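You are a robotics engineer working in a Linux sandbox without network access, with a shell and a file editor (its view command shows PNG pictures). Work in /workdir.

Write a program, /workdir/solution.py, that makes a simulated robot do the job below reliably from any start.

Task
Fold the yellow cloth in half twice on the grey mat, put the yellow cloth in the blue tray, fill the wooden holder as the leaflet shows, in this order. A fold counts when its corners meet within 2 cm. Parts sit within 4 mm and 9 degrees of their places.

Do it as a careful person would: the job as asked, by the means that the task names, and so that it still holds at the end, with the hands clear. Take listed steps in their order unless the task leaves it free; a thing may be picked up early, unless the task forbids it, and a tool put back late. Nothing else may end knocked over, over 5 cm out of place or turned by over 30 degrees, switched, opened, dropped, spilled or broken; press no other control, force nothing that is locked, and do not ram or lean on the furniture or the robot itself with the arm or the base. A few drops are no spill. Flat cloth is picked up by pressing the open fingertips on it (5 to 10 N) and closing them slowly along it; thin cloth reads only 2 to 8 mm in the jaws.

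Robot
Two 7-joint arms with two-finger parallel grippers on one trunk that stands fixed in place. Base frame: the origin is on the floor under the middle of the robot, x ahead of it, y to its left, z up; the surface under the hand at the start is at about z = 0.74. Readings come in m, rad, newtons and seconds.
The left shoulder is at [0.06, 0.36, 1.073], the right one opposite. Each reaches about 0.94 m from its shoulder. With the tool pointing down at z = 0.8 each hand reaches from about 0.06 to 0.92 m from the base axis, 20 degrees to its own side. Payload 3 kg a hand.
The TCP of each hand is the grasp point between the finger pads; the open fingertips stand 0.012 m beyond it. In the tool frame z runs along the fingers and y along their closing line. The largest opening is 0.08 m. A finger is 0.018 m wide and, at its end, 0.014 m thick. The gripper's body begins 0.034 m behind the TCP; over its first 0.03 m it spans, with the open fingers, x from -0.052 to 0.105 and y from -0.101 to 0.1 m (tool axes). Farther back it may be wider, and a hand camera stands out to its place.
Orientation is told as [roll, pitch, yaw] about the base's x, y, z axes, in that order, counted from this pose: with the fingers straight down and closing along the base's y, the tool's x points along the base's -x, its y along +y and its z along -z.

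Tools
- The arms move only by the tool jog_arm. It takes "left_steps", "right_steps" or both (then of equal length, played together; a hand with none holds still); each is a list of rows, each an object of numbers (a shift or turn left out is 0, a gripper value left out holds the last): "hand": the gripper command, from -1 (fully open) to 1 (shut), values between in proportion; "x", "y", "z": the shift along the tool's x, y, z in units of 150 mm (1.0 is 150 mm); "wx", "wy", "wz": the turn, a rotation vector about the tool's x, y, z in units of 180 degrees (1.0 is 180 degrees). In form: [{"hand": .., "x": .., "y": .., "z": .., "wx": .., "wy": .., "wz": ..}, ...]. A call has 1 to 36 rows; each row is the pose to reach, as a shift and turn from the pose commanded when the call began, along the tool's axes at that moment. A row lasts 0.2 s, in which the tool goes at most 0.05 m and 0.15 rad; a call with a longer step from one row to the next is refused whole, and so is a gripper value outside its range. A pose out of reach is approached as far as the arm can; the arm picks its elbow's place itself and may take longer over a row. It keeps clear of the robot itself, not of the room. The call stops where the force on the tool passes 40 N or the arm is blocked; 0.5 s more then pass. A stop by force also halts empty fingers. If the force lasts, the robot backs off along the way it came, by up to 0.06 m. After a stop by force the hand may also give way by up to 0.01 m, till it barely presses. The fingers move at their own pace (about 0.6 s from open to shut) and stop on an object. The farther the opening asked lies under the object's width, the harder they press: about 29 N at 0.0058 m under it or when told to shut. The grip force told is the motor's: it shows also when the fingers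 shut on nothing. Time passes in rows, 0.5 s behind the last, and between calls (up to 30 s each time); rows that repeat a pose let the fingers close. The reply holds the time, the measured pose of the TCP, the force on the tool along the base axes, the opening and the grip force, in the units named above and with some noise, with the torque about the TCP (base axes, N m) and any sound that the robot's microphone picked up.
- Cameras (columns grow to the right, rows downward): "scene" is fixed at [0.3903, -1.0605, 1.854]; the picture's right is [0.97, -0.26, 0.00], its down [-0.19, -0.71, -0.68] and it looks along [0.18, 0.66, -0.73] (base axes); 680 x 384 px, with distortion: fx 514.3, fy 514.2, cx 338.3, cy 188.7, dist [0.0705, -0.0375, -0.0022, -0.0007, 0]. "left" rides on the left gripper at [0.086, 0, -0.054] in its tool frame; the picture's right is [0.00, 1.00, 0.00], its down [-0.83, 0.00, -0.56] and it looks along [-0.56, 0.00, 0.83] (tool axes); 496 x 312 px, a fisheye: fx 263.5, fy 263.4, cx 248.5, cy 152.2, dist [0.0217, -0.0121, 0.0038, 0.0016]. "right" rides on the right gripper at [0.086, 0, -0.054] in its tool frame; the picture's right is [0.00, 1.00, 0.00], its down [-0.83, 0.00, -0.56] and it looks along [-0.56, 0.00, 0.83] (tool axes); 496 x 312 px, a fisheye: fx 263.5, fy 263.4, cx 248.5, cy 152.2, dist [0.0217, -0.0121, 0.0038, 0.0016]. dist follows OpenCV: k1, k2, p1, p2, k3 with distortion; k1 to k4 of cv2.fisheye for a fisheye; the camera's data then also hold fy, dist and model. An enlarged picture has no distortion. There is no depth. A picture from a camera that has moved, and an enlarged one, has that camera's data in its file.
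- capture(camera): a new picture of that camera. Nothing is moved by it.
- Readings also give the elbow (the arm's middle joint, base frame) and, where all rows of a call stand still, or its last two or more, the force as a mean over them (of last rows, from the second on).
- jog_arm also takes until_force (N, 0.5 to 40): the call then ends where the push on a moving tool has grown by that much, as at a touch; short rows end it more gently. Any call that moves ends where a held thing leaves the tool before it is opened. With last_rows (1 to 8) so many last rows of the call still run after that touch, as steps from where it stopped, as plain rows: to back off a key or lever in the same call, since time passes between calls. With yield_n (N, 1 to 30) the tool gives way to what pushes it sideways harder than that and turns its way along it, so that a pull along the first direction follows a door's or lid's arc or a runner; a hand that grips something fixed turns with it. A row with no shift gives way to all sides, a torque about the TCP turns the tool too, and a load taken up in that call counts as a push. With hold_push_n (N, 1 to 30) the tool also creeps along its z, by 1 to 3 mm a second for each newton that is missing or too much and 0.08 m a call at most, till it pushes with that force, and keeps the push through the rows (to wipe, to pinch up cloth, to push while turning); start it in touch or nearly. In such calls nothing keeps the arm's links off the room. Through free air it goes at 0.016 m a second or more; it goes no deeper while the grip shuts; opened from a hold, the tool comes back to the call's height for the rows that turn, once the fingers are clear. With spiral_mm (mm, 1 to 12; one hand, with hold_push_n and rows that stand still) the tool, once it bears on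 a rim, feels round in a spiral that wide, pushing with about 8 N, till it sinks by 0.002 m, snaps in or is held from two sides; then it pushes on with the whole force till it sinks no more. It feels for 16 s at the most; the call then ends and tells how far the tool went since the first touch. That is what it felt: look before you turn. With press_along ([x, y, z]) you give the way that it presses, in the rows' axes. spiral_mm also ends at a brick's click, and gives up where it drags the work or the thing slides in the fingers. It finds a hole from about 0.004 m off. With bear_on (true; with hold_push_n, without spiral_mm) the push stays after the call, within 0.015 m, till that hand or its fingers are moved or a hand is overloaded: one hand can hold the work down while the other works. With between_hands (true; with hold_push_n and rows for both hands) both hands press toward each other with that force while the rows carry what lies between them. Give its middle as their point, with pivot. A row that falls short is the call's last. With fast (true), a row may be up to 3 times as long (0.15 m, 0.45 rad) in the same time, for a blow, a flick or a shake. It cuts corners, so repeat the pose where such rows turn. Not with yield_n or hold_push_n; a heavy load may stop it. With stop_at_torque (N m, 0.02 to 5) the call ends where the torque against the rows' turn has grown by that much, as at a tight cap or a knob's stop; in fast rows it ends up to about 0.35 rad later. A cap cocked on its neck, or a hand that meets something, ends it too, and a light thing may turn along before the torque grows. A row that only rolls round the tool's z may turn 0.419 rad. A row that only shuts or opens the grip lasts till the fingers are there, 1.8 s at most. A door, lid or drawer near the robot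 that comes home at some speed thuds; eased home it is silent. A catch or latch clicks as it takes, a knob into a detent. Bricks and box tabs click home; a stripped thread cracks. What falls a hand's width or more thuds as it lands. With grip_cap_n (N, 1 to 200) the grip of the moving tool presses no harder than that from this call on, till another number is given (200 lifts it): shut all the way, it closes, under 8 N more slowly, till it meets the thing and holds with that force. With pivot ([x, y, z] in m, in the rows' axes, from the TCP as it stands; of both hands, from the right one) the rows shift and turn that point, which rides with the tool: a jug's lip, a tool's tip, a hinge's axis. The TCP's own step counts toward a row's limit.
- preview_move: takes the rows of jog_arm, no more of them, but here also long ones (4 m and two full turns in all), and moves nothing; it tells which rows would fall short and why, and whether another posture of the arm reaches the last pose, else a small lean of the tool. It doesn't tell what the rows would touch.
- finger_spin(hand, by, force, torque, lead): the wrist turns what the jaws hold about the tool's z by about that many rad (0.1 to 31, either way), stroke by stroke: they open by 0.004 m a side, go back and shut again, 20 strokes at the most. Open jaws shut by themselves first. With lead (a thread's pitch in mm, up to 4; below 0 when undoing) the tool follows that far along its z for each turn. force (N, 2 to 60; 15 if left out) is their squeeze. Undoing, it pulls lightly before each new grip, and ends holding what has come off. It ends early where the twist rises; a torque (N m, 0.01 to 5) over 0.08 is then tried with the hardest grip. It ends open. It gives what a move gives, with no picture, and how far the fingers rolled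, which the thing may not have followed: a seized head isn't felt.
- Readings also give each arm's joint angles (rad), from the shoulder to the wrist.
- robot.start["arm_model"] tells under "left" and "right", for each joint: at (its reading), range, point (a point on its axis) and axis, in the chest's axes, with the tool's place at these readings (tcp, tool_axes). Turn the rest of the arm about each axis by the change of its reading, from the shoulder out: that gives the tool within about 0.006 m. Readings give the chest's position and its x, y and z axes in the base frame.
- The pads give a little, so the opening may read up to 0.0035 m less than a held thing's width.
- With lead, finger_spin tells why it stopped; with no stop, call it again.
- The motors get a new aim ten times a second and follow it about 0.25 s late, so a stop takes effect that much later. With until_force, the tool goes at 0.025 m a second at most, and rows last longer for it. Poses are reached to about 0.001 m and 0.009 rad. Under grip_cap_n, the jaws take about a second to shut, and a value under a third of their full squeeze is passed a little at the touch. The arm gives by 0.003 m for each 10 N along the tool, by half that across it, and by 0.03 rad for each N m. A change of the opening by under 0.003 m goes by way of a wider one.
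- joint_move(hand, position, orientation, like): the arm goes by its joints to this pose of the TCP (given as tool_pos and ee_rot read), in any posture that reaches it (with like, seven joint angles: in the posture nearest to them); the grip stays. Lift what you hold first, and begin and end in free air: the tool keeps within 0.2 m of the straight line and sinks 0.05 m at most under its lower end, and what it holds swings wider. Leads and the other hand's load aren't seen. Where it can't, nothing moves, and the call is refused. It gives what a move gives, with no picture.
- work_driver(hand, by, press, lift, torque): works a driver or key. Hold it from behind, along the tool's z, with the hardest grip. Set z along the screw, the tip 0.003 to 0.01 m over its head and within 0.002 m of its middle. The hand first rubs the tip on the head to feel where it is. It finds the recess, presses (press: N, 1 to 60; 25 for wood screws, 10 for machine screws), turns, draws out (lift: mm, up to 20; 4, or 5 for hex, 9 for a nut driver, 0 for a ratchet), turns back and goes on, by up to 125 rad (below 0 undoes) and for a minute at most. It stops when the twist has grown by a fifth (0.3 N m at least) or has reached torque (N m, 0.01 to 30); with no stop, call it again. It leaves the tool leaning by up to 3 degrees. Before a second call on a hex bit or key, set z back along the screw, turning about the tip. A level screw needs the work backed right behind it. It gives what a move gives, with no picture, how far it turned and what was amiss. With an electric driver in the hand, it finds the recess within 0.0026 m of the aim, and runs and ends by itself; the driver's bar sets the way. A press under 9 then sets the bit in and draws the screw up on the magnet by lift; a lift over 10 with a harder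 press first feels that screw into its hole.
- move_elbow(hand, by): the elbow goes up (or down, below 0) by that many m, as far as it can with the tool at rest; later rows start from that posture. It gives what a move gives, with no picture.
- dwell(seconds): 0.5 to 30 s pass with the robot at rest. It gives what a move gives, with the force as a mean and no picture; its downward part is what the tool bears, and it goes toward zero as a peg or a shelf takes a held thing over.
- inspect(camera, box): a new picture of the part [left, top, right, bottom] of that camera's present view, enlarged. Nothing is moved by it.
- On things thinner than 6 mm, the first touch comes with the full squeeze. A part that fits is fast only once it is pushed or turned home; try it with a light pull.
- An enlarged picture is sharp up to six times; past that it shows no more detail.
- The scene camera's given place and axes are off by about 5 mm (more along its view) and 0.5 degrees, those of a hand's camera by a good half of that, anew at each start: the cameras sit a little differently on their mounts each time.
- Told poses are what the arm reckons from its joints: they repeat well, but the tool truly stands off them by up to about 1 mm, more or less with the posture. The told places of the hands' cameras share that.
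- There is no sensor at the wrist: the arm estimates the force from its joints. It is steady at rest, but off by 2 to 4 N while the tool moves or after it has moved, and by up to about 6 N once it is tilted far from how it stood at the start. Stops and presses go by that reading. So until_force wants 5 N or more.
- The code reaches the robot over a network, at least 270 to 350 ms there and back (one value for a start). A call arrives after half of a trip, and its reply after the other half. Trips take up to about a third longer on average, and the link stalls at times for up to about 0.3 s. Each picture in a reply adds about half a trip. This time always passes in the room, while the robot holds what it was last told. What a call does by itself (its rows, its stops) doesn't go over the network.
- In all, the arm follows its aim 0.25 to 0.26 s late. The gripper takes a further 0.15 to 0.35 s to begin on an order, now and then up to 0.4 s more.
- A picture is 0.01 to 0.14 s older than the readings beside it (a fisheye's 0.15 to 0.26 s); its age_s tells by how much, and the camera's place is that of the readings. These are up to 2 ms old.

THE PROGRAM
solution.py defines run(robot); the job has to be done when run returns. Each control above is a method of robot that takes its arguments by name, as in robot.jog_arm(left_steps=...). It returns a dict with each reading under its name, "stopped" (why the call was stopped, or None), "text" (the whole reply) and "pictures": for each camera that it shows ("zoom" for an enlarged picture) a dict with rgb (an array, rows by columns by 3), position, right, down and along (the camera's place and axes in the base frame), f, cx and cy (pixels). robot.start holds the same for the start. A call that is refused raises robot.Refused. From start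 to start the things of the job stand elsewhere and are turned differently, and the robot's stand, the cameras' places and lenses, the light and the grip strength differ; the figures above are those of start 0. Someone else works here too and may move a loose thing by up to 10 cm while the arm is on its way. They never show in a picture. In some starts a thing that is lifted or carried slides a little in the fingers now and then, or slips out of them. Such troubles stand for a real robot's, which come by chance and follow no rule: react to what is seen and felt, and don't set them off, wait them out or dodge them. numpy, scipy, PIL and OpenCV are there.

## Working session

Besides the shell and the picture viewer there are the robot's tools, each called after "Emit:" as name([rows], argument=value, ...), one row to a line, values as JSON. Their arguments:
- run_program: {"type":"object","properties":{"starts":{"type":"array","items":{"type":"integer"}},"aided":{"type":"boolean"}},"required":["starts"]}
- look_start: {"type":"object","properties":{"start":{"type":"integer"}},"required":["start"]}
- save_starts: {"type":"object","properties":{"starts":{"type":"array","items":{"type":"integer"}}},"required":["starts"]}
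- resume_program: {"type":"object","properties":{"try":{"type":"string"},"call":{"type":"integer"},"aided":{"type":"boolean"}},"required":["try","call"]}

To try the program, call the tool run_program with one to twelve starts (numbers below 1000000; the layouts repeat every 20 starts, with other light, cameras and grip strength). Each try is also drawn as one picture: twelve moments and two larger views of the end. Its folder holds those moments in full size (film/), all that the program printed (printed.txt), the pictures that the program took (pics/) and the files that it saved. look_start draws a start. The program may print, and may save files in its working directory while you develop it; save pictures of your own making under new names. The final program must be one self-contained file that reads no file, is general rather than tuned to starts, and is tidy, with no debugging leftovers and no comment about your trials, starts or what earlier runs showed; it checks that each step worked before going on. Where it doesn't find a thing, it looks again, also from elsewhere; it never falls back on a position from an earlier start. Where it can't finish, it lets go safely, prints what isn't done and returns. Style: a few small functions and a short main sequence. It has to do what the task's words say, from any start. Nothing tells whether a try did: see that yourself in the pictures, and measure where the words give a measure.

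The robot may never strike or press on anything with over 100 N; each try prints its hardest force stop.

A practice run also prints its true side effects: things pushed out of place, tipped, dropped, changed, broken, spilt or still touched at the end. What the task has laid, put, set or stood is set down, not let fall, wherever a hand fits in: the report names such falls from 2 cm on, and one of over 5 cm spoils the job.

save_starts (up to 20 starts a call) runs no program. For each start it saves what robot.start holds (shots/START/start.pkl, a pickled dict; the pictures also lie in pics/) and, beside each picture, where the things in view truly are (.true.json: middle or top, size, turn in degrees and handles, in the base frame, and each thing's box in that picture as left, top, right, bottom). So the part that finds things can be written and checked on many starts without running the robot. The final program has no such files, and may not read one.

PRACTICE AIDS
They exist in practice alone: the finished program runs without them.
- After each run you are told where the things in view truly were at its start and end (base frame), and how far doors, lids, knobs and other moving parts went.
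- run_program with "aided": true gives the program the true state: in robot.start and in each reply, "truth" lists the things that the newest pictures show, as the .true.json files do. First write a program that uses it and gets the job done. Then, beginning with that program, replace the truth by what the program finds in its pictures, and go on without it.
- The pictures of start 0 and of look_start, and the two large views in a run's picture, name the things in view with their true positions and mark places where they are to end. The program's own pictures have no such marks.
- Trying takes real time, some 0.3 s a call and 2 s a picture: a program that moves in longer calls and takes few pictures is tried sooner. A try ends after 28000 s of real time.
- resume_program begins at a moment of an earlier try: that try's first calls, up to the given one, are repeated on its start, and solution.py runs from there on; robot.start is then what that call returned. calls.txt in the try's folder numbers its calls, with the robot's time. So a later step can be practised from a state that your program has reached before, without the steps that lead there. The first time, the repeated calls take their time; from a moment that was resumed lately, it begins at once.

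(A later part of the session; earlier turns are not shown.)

View /workdir/v/a.png

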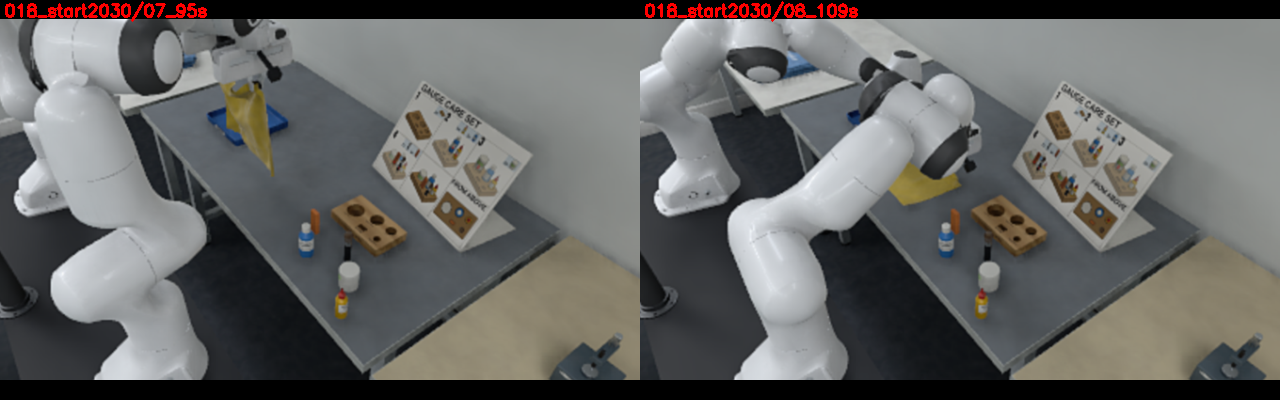

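```bash
cd /workdir && wc -l src/*.py && cat build.sh && cat src/a_base.py src/b_view.py
```

```text
  163 src/a_base.py
  141 src/b_view.py
  219 src/c_cell.py
  317 src/d_parts.py
   21 src/dbg.py
   32 src/e1.py
   18 src/e2.py
   58 src/e3.py
   11 src/e4.py
   68 src/e5.py
   22 src/e6.py
   13 src/e7.py
   27 src/e8.py
  255 src/e_cloth.py
   34 src/f_main.py
  119 src/xlib.py
 1518 total
#!/bin/bash
# build.sh [final | extra-file]  : joins src/[a-f]_*.py into solution.py
cd /workdir
if [ "$1" = final ]; then cat src/[a-f]_*.py | grep -v '#dbg$' > solution.py
else cat src/[a-f]_*.py src/dbg.py $1 > solution.py; fi
python3 -c "import ast;ast.parse(open('solution.py').read())"
"""Folds the yellow cloth twice, lays it in the blue tray and fills the wooden holder.

Lengths are in metres and angles in degrees, in the base frame.
A hand pose is (x, y, z, yaw, lean_x, lean_y, opening); the lean is the way the fingers point.
A thing's place is (x, y, z, yaw, tip, spin): its middle, and turns about its z, y and z.
"""
import cv2
import numpy as np
from scipy.spatial import cKDTree
from scipy.spatial.transform import Rotation

MAT = 0.74
TIPS = 0.012
HANDS = ("left", "right")
SIDE = {"left": 1, "right": -1}
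FINGERS_DOWN = np.diag([-1.0, 1.0, -1.0])


class Trouble(Exception):
    """A step did not work."""


# ---------------------------------------------------------------- geometry

def vec(*parts):
    return np.hstack(parts).astype(float)


def norm(v):
    return np.linalg.norm(v, axis=-1)


def unit(v):
    return v / (norm(v)[..., None] + 1e-12)


def way(angle):
    return np.stack([np.cos(np.radians(angle)), np.sin(np.radians(angle))], -1)


def bearing(v):
    return np.degrees(np.arctan2(v[..., 1], v[..., 0]))


def wrap(angle, near=0.0, period=360.0):
    return near + (angle - near + period / 2) % period - period / 2


def grid(*axes):
    return np.stack(np.meshgrid(*axes, indexing="ij"), -1).reshape(-1, len(axes)).astype(float)


def leaning(lean):
    return Rotation.from_rotvec(np.radians([lean[1], -lean[0], 0])).as_matrix()


def tool_axes(pose):
    return leaning(pose[4:6]) @ Rotation.from_euler("z", pose[3], degrees=True).as_matrix() @ FINGERS_DOWN


def hand_pose(hand, position, axes, opening):
    """The pose of a tool with these axes; its yaw is counted within the wrist's range."""
    lean = unit(axes[:2, 2]) * np.degrees(np.arccos(np.clip(-axes[2, 2], -1, 1)))
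    yaw = bearing((leaning(lean).T @ axes @ FINGERS_DOWN)[:2, 0])
    return vec(position, wrap(yaw, easy_yaw(hand, position)), lean, opening)


def shoulder(hand):
    return vec(0.06, 0.36 * SIDE[hand], 1.073)


def easy_yaw(hand, position):
    """The yaw in the middle of the wrist's range."""
    return bearing(position[:2] - shoulder(hand)[:2]) - 45 * SIDE[hand]


def within_reach(hand, pose):
    along = tool_axes(pose)[:, 2]
    flange = pose[:3] - 0.207 * along - shoulder(hand)
    wrist = flange - 0.088 * unit(flange - along * (flange @ along))
    return 0.27 < norm(wrist) < 0.706 and abs(pose[3] - easy_yaw(hand, pose)) < 140


def moved(pose, by=(0, 0), up=0.0, z=None, opening=None):
    """A copy of a pose, shifted, set to a height or given another opening."""
    pose = np.array(pose, float)
    pose[:2] += by
    pose[2] = pose[2] + up if z is None else z
    if opening is not None:
        pose[6] = opening
    return pose


def placed(points, places):
    """A thing's own points in the base frame, for one place or for many."""
    places = np.asarray(places, float)
    axes = Rotation.from_euler("ZYZ", places[..., 3:6], degrees=True).as_matrix()
    return places[..., None, :3] + points @ np.swapaxes(axes, -1, -2)


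def turned(*profile):
    """Points on the rims of a round solid, from its (height, radius) pairs."""
    return np.array([vec(r * way(a), z) for z, r in profile for a in range(0, 360, 20)])


def block(x, y, z):
    return grid([-x / 2, x / 2], [-y / 2, y / 2], [0, z])


# ---------------------------------------------------------------- the things of the job

class Thing:
    """A rigid thing: the convex solids it shows, by colour, points that fill it, and where it was last seen."""

    def __init__(self, name, height, radius, solids, bulk=None, **facts):
        if bulk is None:
            rims = np.vstack([points for _, points in solids] + [turned((height, 0.002))])
            bulk = np.vstack([rims[rims[:, 2] > 0][::2] * (1, 1, k) for k in np.linspace(0, 1, 7)])
        self.name, self.height, self.radius = name, height, radius
        self.solids = [(tone, points - (0, 0, height / 2)) for tone, points in solids]
        self.bulk = bulk - (0, 0, height / 2)
        self.place = self.label = self.period = None
        self.seated = False
        self.__dict__.update(facts)


def make_parts():
    """The parts in the leaflet's order. A pocket is (x, y, radius or half sides), a label (colour, low, high)."""
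    return [
        Thing("oil bottle", 0.094, 0.0135,
              [("yellow", turned((0, 0.0135), (0.059, 0.0135), (0.067, 0.008))),
               ("red", turned((0.067, 0.008), (0.076, 0.008)))],
              pocket=(0.024, -0.066, 0.015), grip=0.073, grip_width=0.018, label=("yellow", 0.025, 0.047)),
        Thing("cleaner bottle", 0.1, 0.0185,
              [("blue", turned((0, 0.0185), (0.072, 0.0185), (0.083, 0.0105))),
               ("white", turned((0.083, 0.0105), (0.1, 0.0105)))],
              pocket=(0.022, -0.012, 0.02), grip=0.091, grip_width=0.023, label=("blue", 0.028, 0.058)),
        Thing("finger cot jar", 0.058, 0.025,
              [("white", turned((0, 0.024), (0.058, 0.025))), ("white", turned((0.058, 0.0248)))],
              pocket=(0.0, 0.052, 0.0255), grip=0.05, grip_width=0.05, label=("green", 0.031, 0.042)),
        Thing("deburring stone", 0.075, 0.0135,
              [("orange", block(0.0115, 0.0245, 0.075))],
              pocket=(-0.0305, -0.012, 0.007, 0.0135), grip=0.063, grip_width=0.025, period=180),
        Thing("dusting brush", 0.094, 0.0115,
              [("black", turned((0, 0.0085), (0.053, 0.0085))),
               ("brown", turned((0.066, 0.008), (0.086, 0.0115), (0.094, 0.008)))],
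              pocket=(-0.026, -0.066, 0.01), grip=0.064, grip_width=0.02),
    ]


def make_box(name, tone, x, y, period):
    top = grid(np.linspace(-x / 2, x / 2, 13), np.linspace(-y / 2, y / 2, 13), [0.014, 0.028])
    return Thing(name, 0.028, np.hypot(x, y) / 2, [(tone, block(x, y, 0.028))], top, period=period)


def make_leaflet():
    def sheet(across, upward):
        return np.array([(0.084 * (k - 1), y, 0.265 * k) for y, k in grid(across, upward)])

    return Thing("leaflet", 0.265, 0.23, [("white", sheet([-0.21, 0.21], [0, 1]))],
                 sheet(np.linspace(-0.25, 0.25, 26), np.linspace(0, 1, 14)), period=360)


# ---------------------------------------------------------------- pictures

def ramp(x, zero, one):
    return np.clip((x - zero) / (one - zero), 0, 1).astype(np.float32)


def tones(rgb):
    """Maps from 0 to 1 for the colours of the job, balanced against the grey of the mat."""
    image = cv2.GaussianBlur(rgb.astype(np.float32), (0, 0), 0.6) + 1
    upper = image[:len(image) * 2 // 3].reshape(-1, 3)
    grey = upper[(upper.min(1) > 0.72 * upper.max(1)) & (upper.max(1) > 50)]
    image /= np.median(grey if len(grey) > 500 else image[-8:].reshape(-1, 3), 0)
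    hue, sat, val = cv2.split(cv2.cvtColor(image, cv2.COLOR_RGB2HSV))
    hue = (hue + 60) % 360 - 60

    def band(low, high, soft):
        return ramp(hue, low - soft, low) * ramp(hue, high + soft, high) * ramp(val, 0.15, 0.35)

    return {"yellow": band(40, 62, 4) * ramp(sat, 0.2, 0.6), "blue": band(195, 235, 10) * ramp(sat, 0.2, 0.55),
            "red": band(-20, 10, 12) * ramp(sat, 0.2, 0.6), "orange": band(14, 26, 4) * ramp(sat, 0.25, 0.65),
            "wood": band(27, 37, 4) * ramp(sat, 0.15, 0.42), "green": band(65, 130, 15) * ramp(sat, 0.1, 0.22),
            "brown": band(15, 38, 8) * ramp(sat, 0.06, 0.26) * ramp(val, 1.45, 1.1),
            "white": ramp(val, 0.9, 1.9) * ramp(sat, 0.45, 0.3),
            "black": ramp(val, 0.7, 0.25) * ramp(sat * val, 0.25, 0.1),
            "grey": ramp(sat, 0.3, 0.15) * ramp(val, 0.3, 0.55), "light": np.log(image[..., 0])}


class View:
    """A picture of a hand camera, with the camera's place set right by its measured offset on the mount."""

    def __init__(self, picture, opening, mount):
        told_place, told_axes, offset = mount
        self.lens, self.opening = picture, opening
        self.axes = np.array([picture[k] for k in ("right", "down", "along")])
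        self.tool = self.axes.T @ told_axes
        self.tcp = picture["position"] - self.tool @ told_place
        self.eye = picture["position"] + self.tool @ offset
        self.tones = tones(picture["rgb"])
        self.tones["clear"] = np.ones(picture["rgb"].shape[:2], np.float32)
        for side in (1, -1):
            finger = [(x, side * (self.opening / 2 + y), z) for x in (-0.012, 0.012) for y, z in
                      ((-0.003, 0.013), (0.016, 0.013), (-0.003, -0.01), (0.012, -0.034), (0.04, -0.034))]
            self.cover(self.tcp + finger @ self.tool.T)
        for y in np.arange(-0.1, 0.09, 0.02):
            self.cover(self.tcp + grid([-0.03, 0.03], [y, y + 0.021], [-0.03]) @ self.tool.T)

    def cover(self, solid):
        """Marks the pixels that a convex solid hides."""
        cv2.fillConvexPoly(self.tones["clear"], cv2.convexHull(self.pixels(solid).round().astype(np.int32)), 0)

    def pixels(self, points):
        lens, local = self.lens, (points - self.eye) @ self.axes.T
        off = np.hypot(local[..., 0], local[..., 1]) + 1e-9
        angle = np.arctan2(off, local[..., 2])
        scale = angle * np.polyval(vec(lens["dist"][::-1], 1), np.minimum(angle, 1.4) ** 2) / off
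        return local[..., :2] * scale[..., None] * (lens["f"], lens["fy"]) + (lens["cx"], lens["cy"])

    def read(self, tone, pixels):
        flat = np.float32(pixels).reshape(-1, 2)
        rows = np.resize(flat, (len(flat) // 256 + 1, 256, 2))
        return cv2.remap(self.tones[tone], rows, None, cv2.INTER_LINEAR).ravel()[:len(flat)].reshape(pixels.shape[:-1])

    def at(self, tone, points):
        return self.read(tone, self.pixels(points))


def mount_offset(view):
    """How far the camera sits off its told place, in tool axes, from the edges of the black finger pads."""
    half, long, short = view.opening / 2, np.linspace(-0.005, 0.006, 8), np.linspace(0.002, 0.006, 5)
    edges = np.vstack([grid([0.0096], [half + 0.0081], long, [0], [1], [0]),
                       grid(long + 0.002, [half + 0.0067], [-0.008], [0], [1], [0]),
                       grid([0.0096], half + short, [0.0078], [0], [0], [1]),
                       grid([-0.0054], half + short, [-0.008], [0], [0], [-1])])
    edges = np.vstack([edges, edges * (1, -1, 1, 1, -1, 1)])
    view.tones["pad"] = ramp(view.lens["rgb"].max(2).astype(float), 95, 25)

    def score(offsets, gap):
        points = edges[:, :3] - offsets[:, None]
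        inner, outer = (view.at("pad", view.tcp + (points + k * edges[:, 3:]) @ view.tool.T) for k in (-gap, gap))
        return (inner - outer).mean(1)

    span = np.arange(-0.012, 0.0121, 0.0015)
    return best_fit(score, grid(span, span, span), np.eye(3) * 0.001, 0.002, 0.0004)[0]


def best_fit(score, guesses, steps, gap, fine_gap):
    """Climbs from the best guesses by ever smaller steps; score(candidates, gap) compares across edges."""
    moves = grid(*[[0, -1, 1]] * len(steps)) @ steps
    found = []
    for best in guesses[np.argsort(-score(guesses, gap))[:3]]:
        for scale in 0.7 ** np.arange(11):
            trials = best + moves * scale
            best = trials[score(trials, max(gap * scale, fine_gap)).argmax()]
        found.append((best, score(best[None], max(gap / 2, fine_gap))[0]))
    return max(found, key=lambda pair: pair[1])


def outline_contrast(view, tone, solids, gap):
    """Sum of how much more of a colour lies just inside each solid's outline than just outside, and its weight."""
    corners = view.pixels(solids)
    hull = np.take_along_axis(corners, (corners @ way(np.arange(0, 360, 15)).T).argmax(1)[..., None], 1)
    sides = np.roll(hull, -1, 1) - hull
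    reach = np.maximum(gap * view.lens["f"] / norm(solids.mean(1) - view.eye), 0.8)
    outward = (unit(sides)[..., ::-1] * (1, -1) * reach[:, None, None])[:, :, None]
    count = 4 if solids.shape[1] > 8 else 12
    points = hull[:, :, None] + sides[:, :, None] * ((np.arange(count) + 0.5) / count)[:, None]
    weight = norm(sides)[..., None] / count / (norm(sides).sum(1)[:, None, None] + 1e-6)
    weight = weight * view.read("clear", points - outward) * view.read("clear", points + outward)
    contrast = view.read(tone, points - outward) - view.read(tone, points + outward)
    return (weight * contrast).sum((1, 2)), weight.sum((1, 2))


def likeness(views, thing, places, gap):
    """How well the pictures show the thing at each of these places, from 0 to 1."""
    marks = []
    for tone, points in thing.solids:
        total, weight = np.sum([outline_contrast(view, tone, placed(points, places), gap) for view in views], 0)
        marks.append(np.maximum(total / (weight + 0.2), 1e-3))
    return np.exp(np.mean(np.log(marks), 0))


def search(views, thing, middle, span, lying=False):
    """The best place for a thing that stands or lies on the mat within span (x, y) of middle, and its likeness."""
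    step = 0.005 if thing.radius < 0.05 else 0.016
    period = 360 if lying else thing.period
    yaws = range(0, 360, 20) if lying else {None: [0], 180: range(-90, 90, 20)}.get(period, range(-40, 41, 10))
    spots = grid(*(m + np.arange(-s, s + 1e-6, step) for m, s in zip(middle, span)), [0])
    height = (0.006 if thing.period else thing.radius) if lying else thing.height / 2
    guesses = []
    for yaw in yaws:
        place, hint = vec(0, 0, MAT + height, yaw, 90 * lying, 0), 1
        for tone, points in thing.solids:
            probes = points.mean(0) + (0.6 * (points - points.mean(0)) if step > 0.01 else np.zeros((1, 3)))
            hint *= 1e-3 + sum(view.at(tone, spots[:, None] + placed(probes, place)).mean(1) for view in views)
        guesses.append(np.c_[hint, place + np.pad(spots, ((0, 0), (0, 3)))])
    guesses = np.vstack(guesses)
    steps = np.diag([step, step, 0, 8, 0, 0])[[0, 1, 3][:2 + (period is not None)]] * 0.7
    return best_fit(lambda trials, gap: likeness(views, thing, trials, gap),
                    guesses[np.argsort(-guesses[:, 0])[:1500], 1:], steps, step, 0.0007)
```

```bash
cd /workdir && cat src/c_cell.py
```

```text
# ---------------------------------------------------------------- the robot and its surroundings

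class Cell:
    """The robot, its last readings and what is known of the things before it."""

    def __init__(self, robot):
        self.robot, self.now = robot, robot.dwell(seconds=0.5)
        self.opening = {hand: self.now[hand + "_width"] for hand in HANDS}
        self.mounts = {hand: self.measure_mount(hand) for hand in HANDS}
        self.parts = make_parts()
        self.holder = make_box("wooden holder", "wood", 0.11, 0.19, 360)
        self.tray = make_box("blue tray", "blue", 0.213, 0.213, 90)
        self.leaflet = make_leaflet()
        self.things = self.parts + [self.holder, self.tray, self.leaflet]
        self.front = self.right_end = self.lane = None
        self.cloth, self.folds = np.zeros((0, 2)), 0

    def pose(self, hand):
        axes = Rotation.from_euler("xyz", self.now[hand + "_ee_rot"]).as_matrix() @ FINGERS_DOWN
        return hand_pose(hand, np.array(self.now[hand + "_tool_pos"]), axes, self.opening[hand])

    def width(self, hand):
        return self.now[hand + "_width"]

    def measure_mount(self, hand):
        picture, pose = self.robot.capture(camera=hand)["pictures"][hand], self.pose(hand)
        tool = tool_axes(pose)
        told = (picture["position"] - pose[:3]) @ tool, np.array([picture[k] for k in ("right", "down", "along")]) @ tool
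        return [*told, np.zeros(3)]

    def look(self, hand):
        view = View(self.robot.capture(camera=hand)["pictures"][hand], self.width(hand), self.mounts[hand])
        keep(self, hand, view)  #dbg
        return view

    def move(self, paths, step=0.04, **options):
        """Takes one hand or both through their poses. Tells whether they got to the last one."""
        tracks = rows_along({hand: [self.pose(hand), *path] for hand, path in paths.items()}, step)
        goal = {hand: track[-1] for hand, track in tracks.items()}
        while len(next(iter(tracks.values()))):
            count = min(int(np.argmax(np.append(abs(track[:36, 3] - track[0, 3]) > 150, True))) for track in tracks.values())
            self.now = self.robot.jog_arm(**{hand + "_steps": self.rows(hand, track[:count])
                                             for hand, track in tracks.items()}, **options)
            tracks = {hand: track[count:] for hand, track in tracks.items()}
            if self.now["stopped"]:
                if "as was asked" not in self.now["stopped"]: log(self, "STOP", self.now["stopped"])  #dbg
                return False
        if not options and any(norm(self.pose(h)[:3] - p[:3]) > 0.008 for h, p in goal.items()): log(self, "SHORT", goal, [self.pose(h) for h in goal], self.now["text"][-200:].replace("\n", " "))  #dbg
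        return all(norm(self.pose(hand)[:3] - pose[:3]) < 0.008 and norm(self.pose(hand)[3:6] - pose[3:6]) < 4
                   for hand, pose in goal.items())

    def rows(self, hand, track):
        start, rows = self.pose(hand), []
        axes = tool_axes(start)
        for pose in track:
            turn = Rotation.from_matrix(axes.T @ tool_axes(pose)).as_rotvec() / np.pi
            rows.append(dict(zip(("x", "y", "z", "wx", "wy", "wz"), vec((pose - start)[:3] @ axes / 0.15, turn).tolist())))
            if abs(pose[6] - self.opening[hand]) > 1e-4:
                rows[-1]["hand"] = float(np.clip(1 - pose[6] / 0.04, -1, 1))
                self.opening[hand] = pose[6]
        return rows

    def must_move(self, paths, step=0.04):
        if not self.move(paths, step):
            raise Trouble("a hand did not get to where it was sent")

    def obstacles(self, *but):
        return np.vstack([placed(thing.bulk, thing.place) for thing in self.things
                          if thing.place is not None and thing not in but] + [np.zeros((1, 3))])

    def route(self, hand, goal, height, load=None):
        """Up, across and down to a pose, at the first height from the given one on at which the way is free."""
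        start, points = self.pose(hand), self.obstacles(load and load[0])
        if load:
            points = np.vstack([points, np.c_[self.cloth, np.full(len(self.cloth), MAT + 0.05)]])
        for z in np.append(np.arange(max(height, goal[2]), 1.08, 0.02), max(1.08, goal[2])):
            ends = [moved(start, z=max(z, start[2])), moved(goal, z=z)]
            if all(clearance(pose, points, load and load[1]) > 0.01 for pose in np.linspace(*ends, 16)[1:]):
                break
        return ends + [goal]

    def go(self, hand, goal, height=MAT + 0.14, load=None):
        self.must_move({hand: self.route(hand, goal, height, load)})


def rows_along(paths, step):
    """Cuts paths of equal length into rows that the arms can do, all hands in time with each other."""
    tracks = {hand: [] for hand in paths}
    for leg in range(1, len(next(iter(paths.values())))):
        changes = [path[leg] - path[leg - 1] for path in paths.values()]
        count = max(max(norm(c[:3]) / step, norm(c[3:6]) / 7, abs(c[6]) / max(2 * step, 0.005)) for c in changes)
        for hand, path in paths.items():
            tracks[hand].extend(np.linspace(path[leg - 1], path[leg], int(np.ceil(count - 0.01).clip(1)) + 1)[1:])
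    return {hand: np.array(track) for hand, track in tracks.items()}


def clearance(pose, points, load=None):
    """The least distance from the gripper, and from what it carries (points in tool axes), to the given points."""
    half = pose[6] / 2
    boxes = [((-0.010, half, -0.010), (0.010, half + 0.015, TIPS)), ((-0.012, half, -0.034), (0.012, half + 0.027, -0.010)),
             ((-0.034, 0, -0.2), (0.034, 0.101, -0.034)), ((-0.052, 0, -0.2), (0.105, 0.05, -0.034))]
    if load is not None:
        boxes.append((load.min(0), load.max(0)))
    local = (points[norm(points[:, :2] - pose[:2]) < 0.25] - pose[:3]) @ tool_axes(pose)
    local[:, 1] = abs(local[:, 1])
    return min(norm(local - local.clip(low, high)).min(initial=0.1) for low, high in boxes)


def lowest_point(pose):
    """The height of the lowest corner of the gripper's body."""
    return pose[2] + (grid([-0.052, 0.105], [-0.1, 0.1], [-0.034]) @ tool_axes(pose)[2]).min()


def stretched(hand, pose):
    """The pose, with as much lean away from the shoulder as the arm needs to get there."""
    outward = unit(pose[:2] - shoulder(hand)[:2])
    trials = [pose + vec(0, 0, 0, 0, outward * lean, 0) for lean in range(0, 23, 2)]
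    return next((trial for trial in trials if within_reach(hand, trial)), trials[-1])


def rest_pose(hand):
    return vec(0.42, 0.48 * SIDE[hand], 1.05, 0, 0, 0, 0.08)


def park(cell, *hands):
    cell.must_move({hand: cell.route(hand, rest_pose(hand), 1.05) for hand in hands})


def high_views(cell, x, left_y, right_y):
    """A picture of the mat by each hand, from high up."""
    goals = {"left": vec(x, left_y, 1.1, 0, -15, 0, 0.08), "right": vec(x, right_y, 1.1, 0, -15, 0, 0.08)}
    cell.must_move({hand: cell.route(hand, stretched(hand, goal), 1.1) for hand, goal in goals.items()})
    return [cell.look(hand) for hand in HANDS]


def survey_views(cell, shift=0.0):
    x = min(cell.front + 0.18, 0.67) + shift / 2
    return high_views(cell, x, 0.4 + shift, -0.1 + shift) + high_views(cell, x, 0.12 + shift, -0.42 + shift)


def mat_edge(views, axis, span, other):
    """Where along x (axis 0) or y (axis 1) the picture steps from dark up to the grey of the mat."""
    marks = np.arange(*span, 0.002)
    points = grid(marks, np.linspace(*other, 60), [MAT])[:, [axis, 1 - axis, 2]].reshape(len(marks), 60, 3)
    total = weight = 0
    for view in views:
        light, clear = view.at("light", points), view.at("clear", points)
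        shown = clear[4:] * clear[:-4]
        total += (shown * np.tanh(3 * (light[4:] - light[:-4])) * view.at("grey", points[4:])).sum(1)
        weight += shown.sum(1)
    steps = total / (weight + 10)
    return marks[np.flatnonzero(steps > 0.7 * steps.max()).max() + 1]


def find(cell, thing, views, middle=None, span=(0.13, 0.13), least=0.28):
    """Looks for a thing around its last place, standing or lying, and notes where it is."""
    middle = thing.place[:2] if middle is None else middle
    place, mark = search(views, thing, middle, span)
    if mark < 0.4 and thing in cell.parts:
        lying, lying_mark = search(views, thing, middle, span, True)
        if lying_mark - 0.08 > mark:
            place, mark = lying, lying_mark - 0.08
    seen(cell, thing, place, mark)  #dbg
    if mark >= least:
        thing.place = place
    return mark >= least


def survey(cell):
    """Measures the cameras' offsets, the mat's edges and where everything stands."""
    views = high_views(cell, 0.52, 0.3, -0.1)
    for hand, view in zip(HANDS, views):
        cell.mounts[hand][2] = mount_offset(view)
        view.eye += view.tool @ cell.mounts[hand][2]
    cell.front = mat_edge(views, 0, (0.3, 0.72), (-0.3, 0.55))
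    views = survey_views(cell)
    cell.right_end = mat_edge(views, 1, (-0.8, -0.3), (cell.front + 0.02, cell.front + 0.25))
    log(cell, "edges", cell.front, cell.right_end, [cell.mounts[hand][2] for hand in HANDS])  #dbg
    find_all(cell, cell.things, views)
    cell.cloth = cloth_outline(cell, views)


def find_all(cell, things, views=None):
    """Searches the whole mat for these things, and again from elsewhere for those that don't show."""
    regions = {cell.tray: ((0.27, 0.35), (0.3, 0.35)), cell.leaflet: ((0.5, -0.25), (0.16, 0.3))}
    for shift in (0.0, 0.07, -0.07):
        views = views if views and not shift else survey_views(cell, shift)
        missing = []
        for thing in things:
            middle, span = regions.get(thing, ((0.22, -0.2), (0.22, 0.45)))
            if not find(cell, thing, views, vec(middle) + (cell.front, 0), span):
                missing.append(thing)
        if not missing:
            return
        things = missing
    raise Trouble(f"the {things[0].name} is nowhere to be seen")


def notice_changes(cell, view, *but):
    """Follows loose things that should show in a picture at their places and don't."""
    for thing in cell.parts + [cell.holder, cell.tray]:
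        if thing not in but and not thing.seated and view.at("clear", placed(thing.bulk, thing.place)).mean() > 0.7:
            if likeness([view], thing, thing.place[None], 0.006)[0] < 0.25:
                find(cell, thing, [view], least=0.45)


def look_at(cell, hand, spot, yaw, z=MAT + 0.145):
    """A picture of a spot from close above, from about the side that the yaw gives."""
    points = cell.obstacles()
    trials = [(abs(turn) + 400 * back + 600 * up, wrap(yaw + turn, easy_yaw(hand, spot)), back, up)
              for turn in range(-180, 180, 20) for back in (0, 0.04, 0.08, 0.14) for up in (0, 0.05, 0.15)]
    for _, yaw, back, up in sorted(trials):
        pose = stretched(hand, vec(spot - 0.01 * way(yaw) - back * unit(spot - shoulder(hand)[:2]), z + up, yaw, 0, 0, 0.08))
        if within_reach(hand, pose) and clearance(pose, points) > 0.02:
            cell.go(hand, pose)
            return cell.look(hand)
    raise Trouble("there is no place to look from")
```

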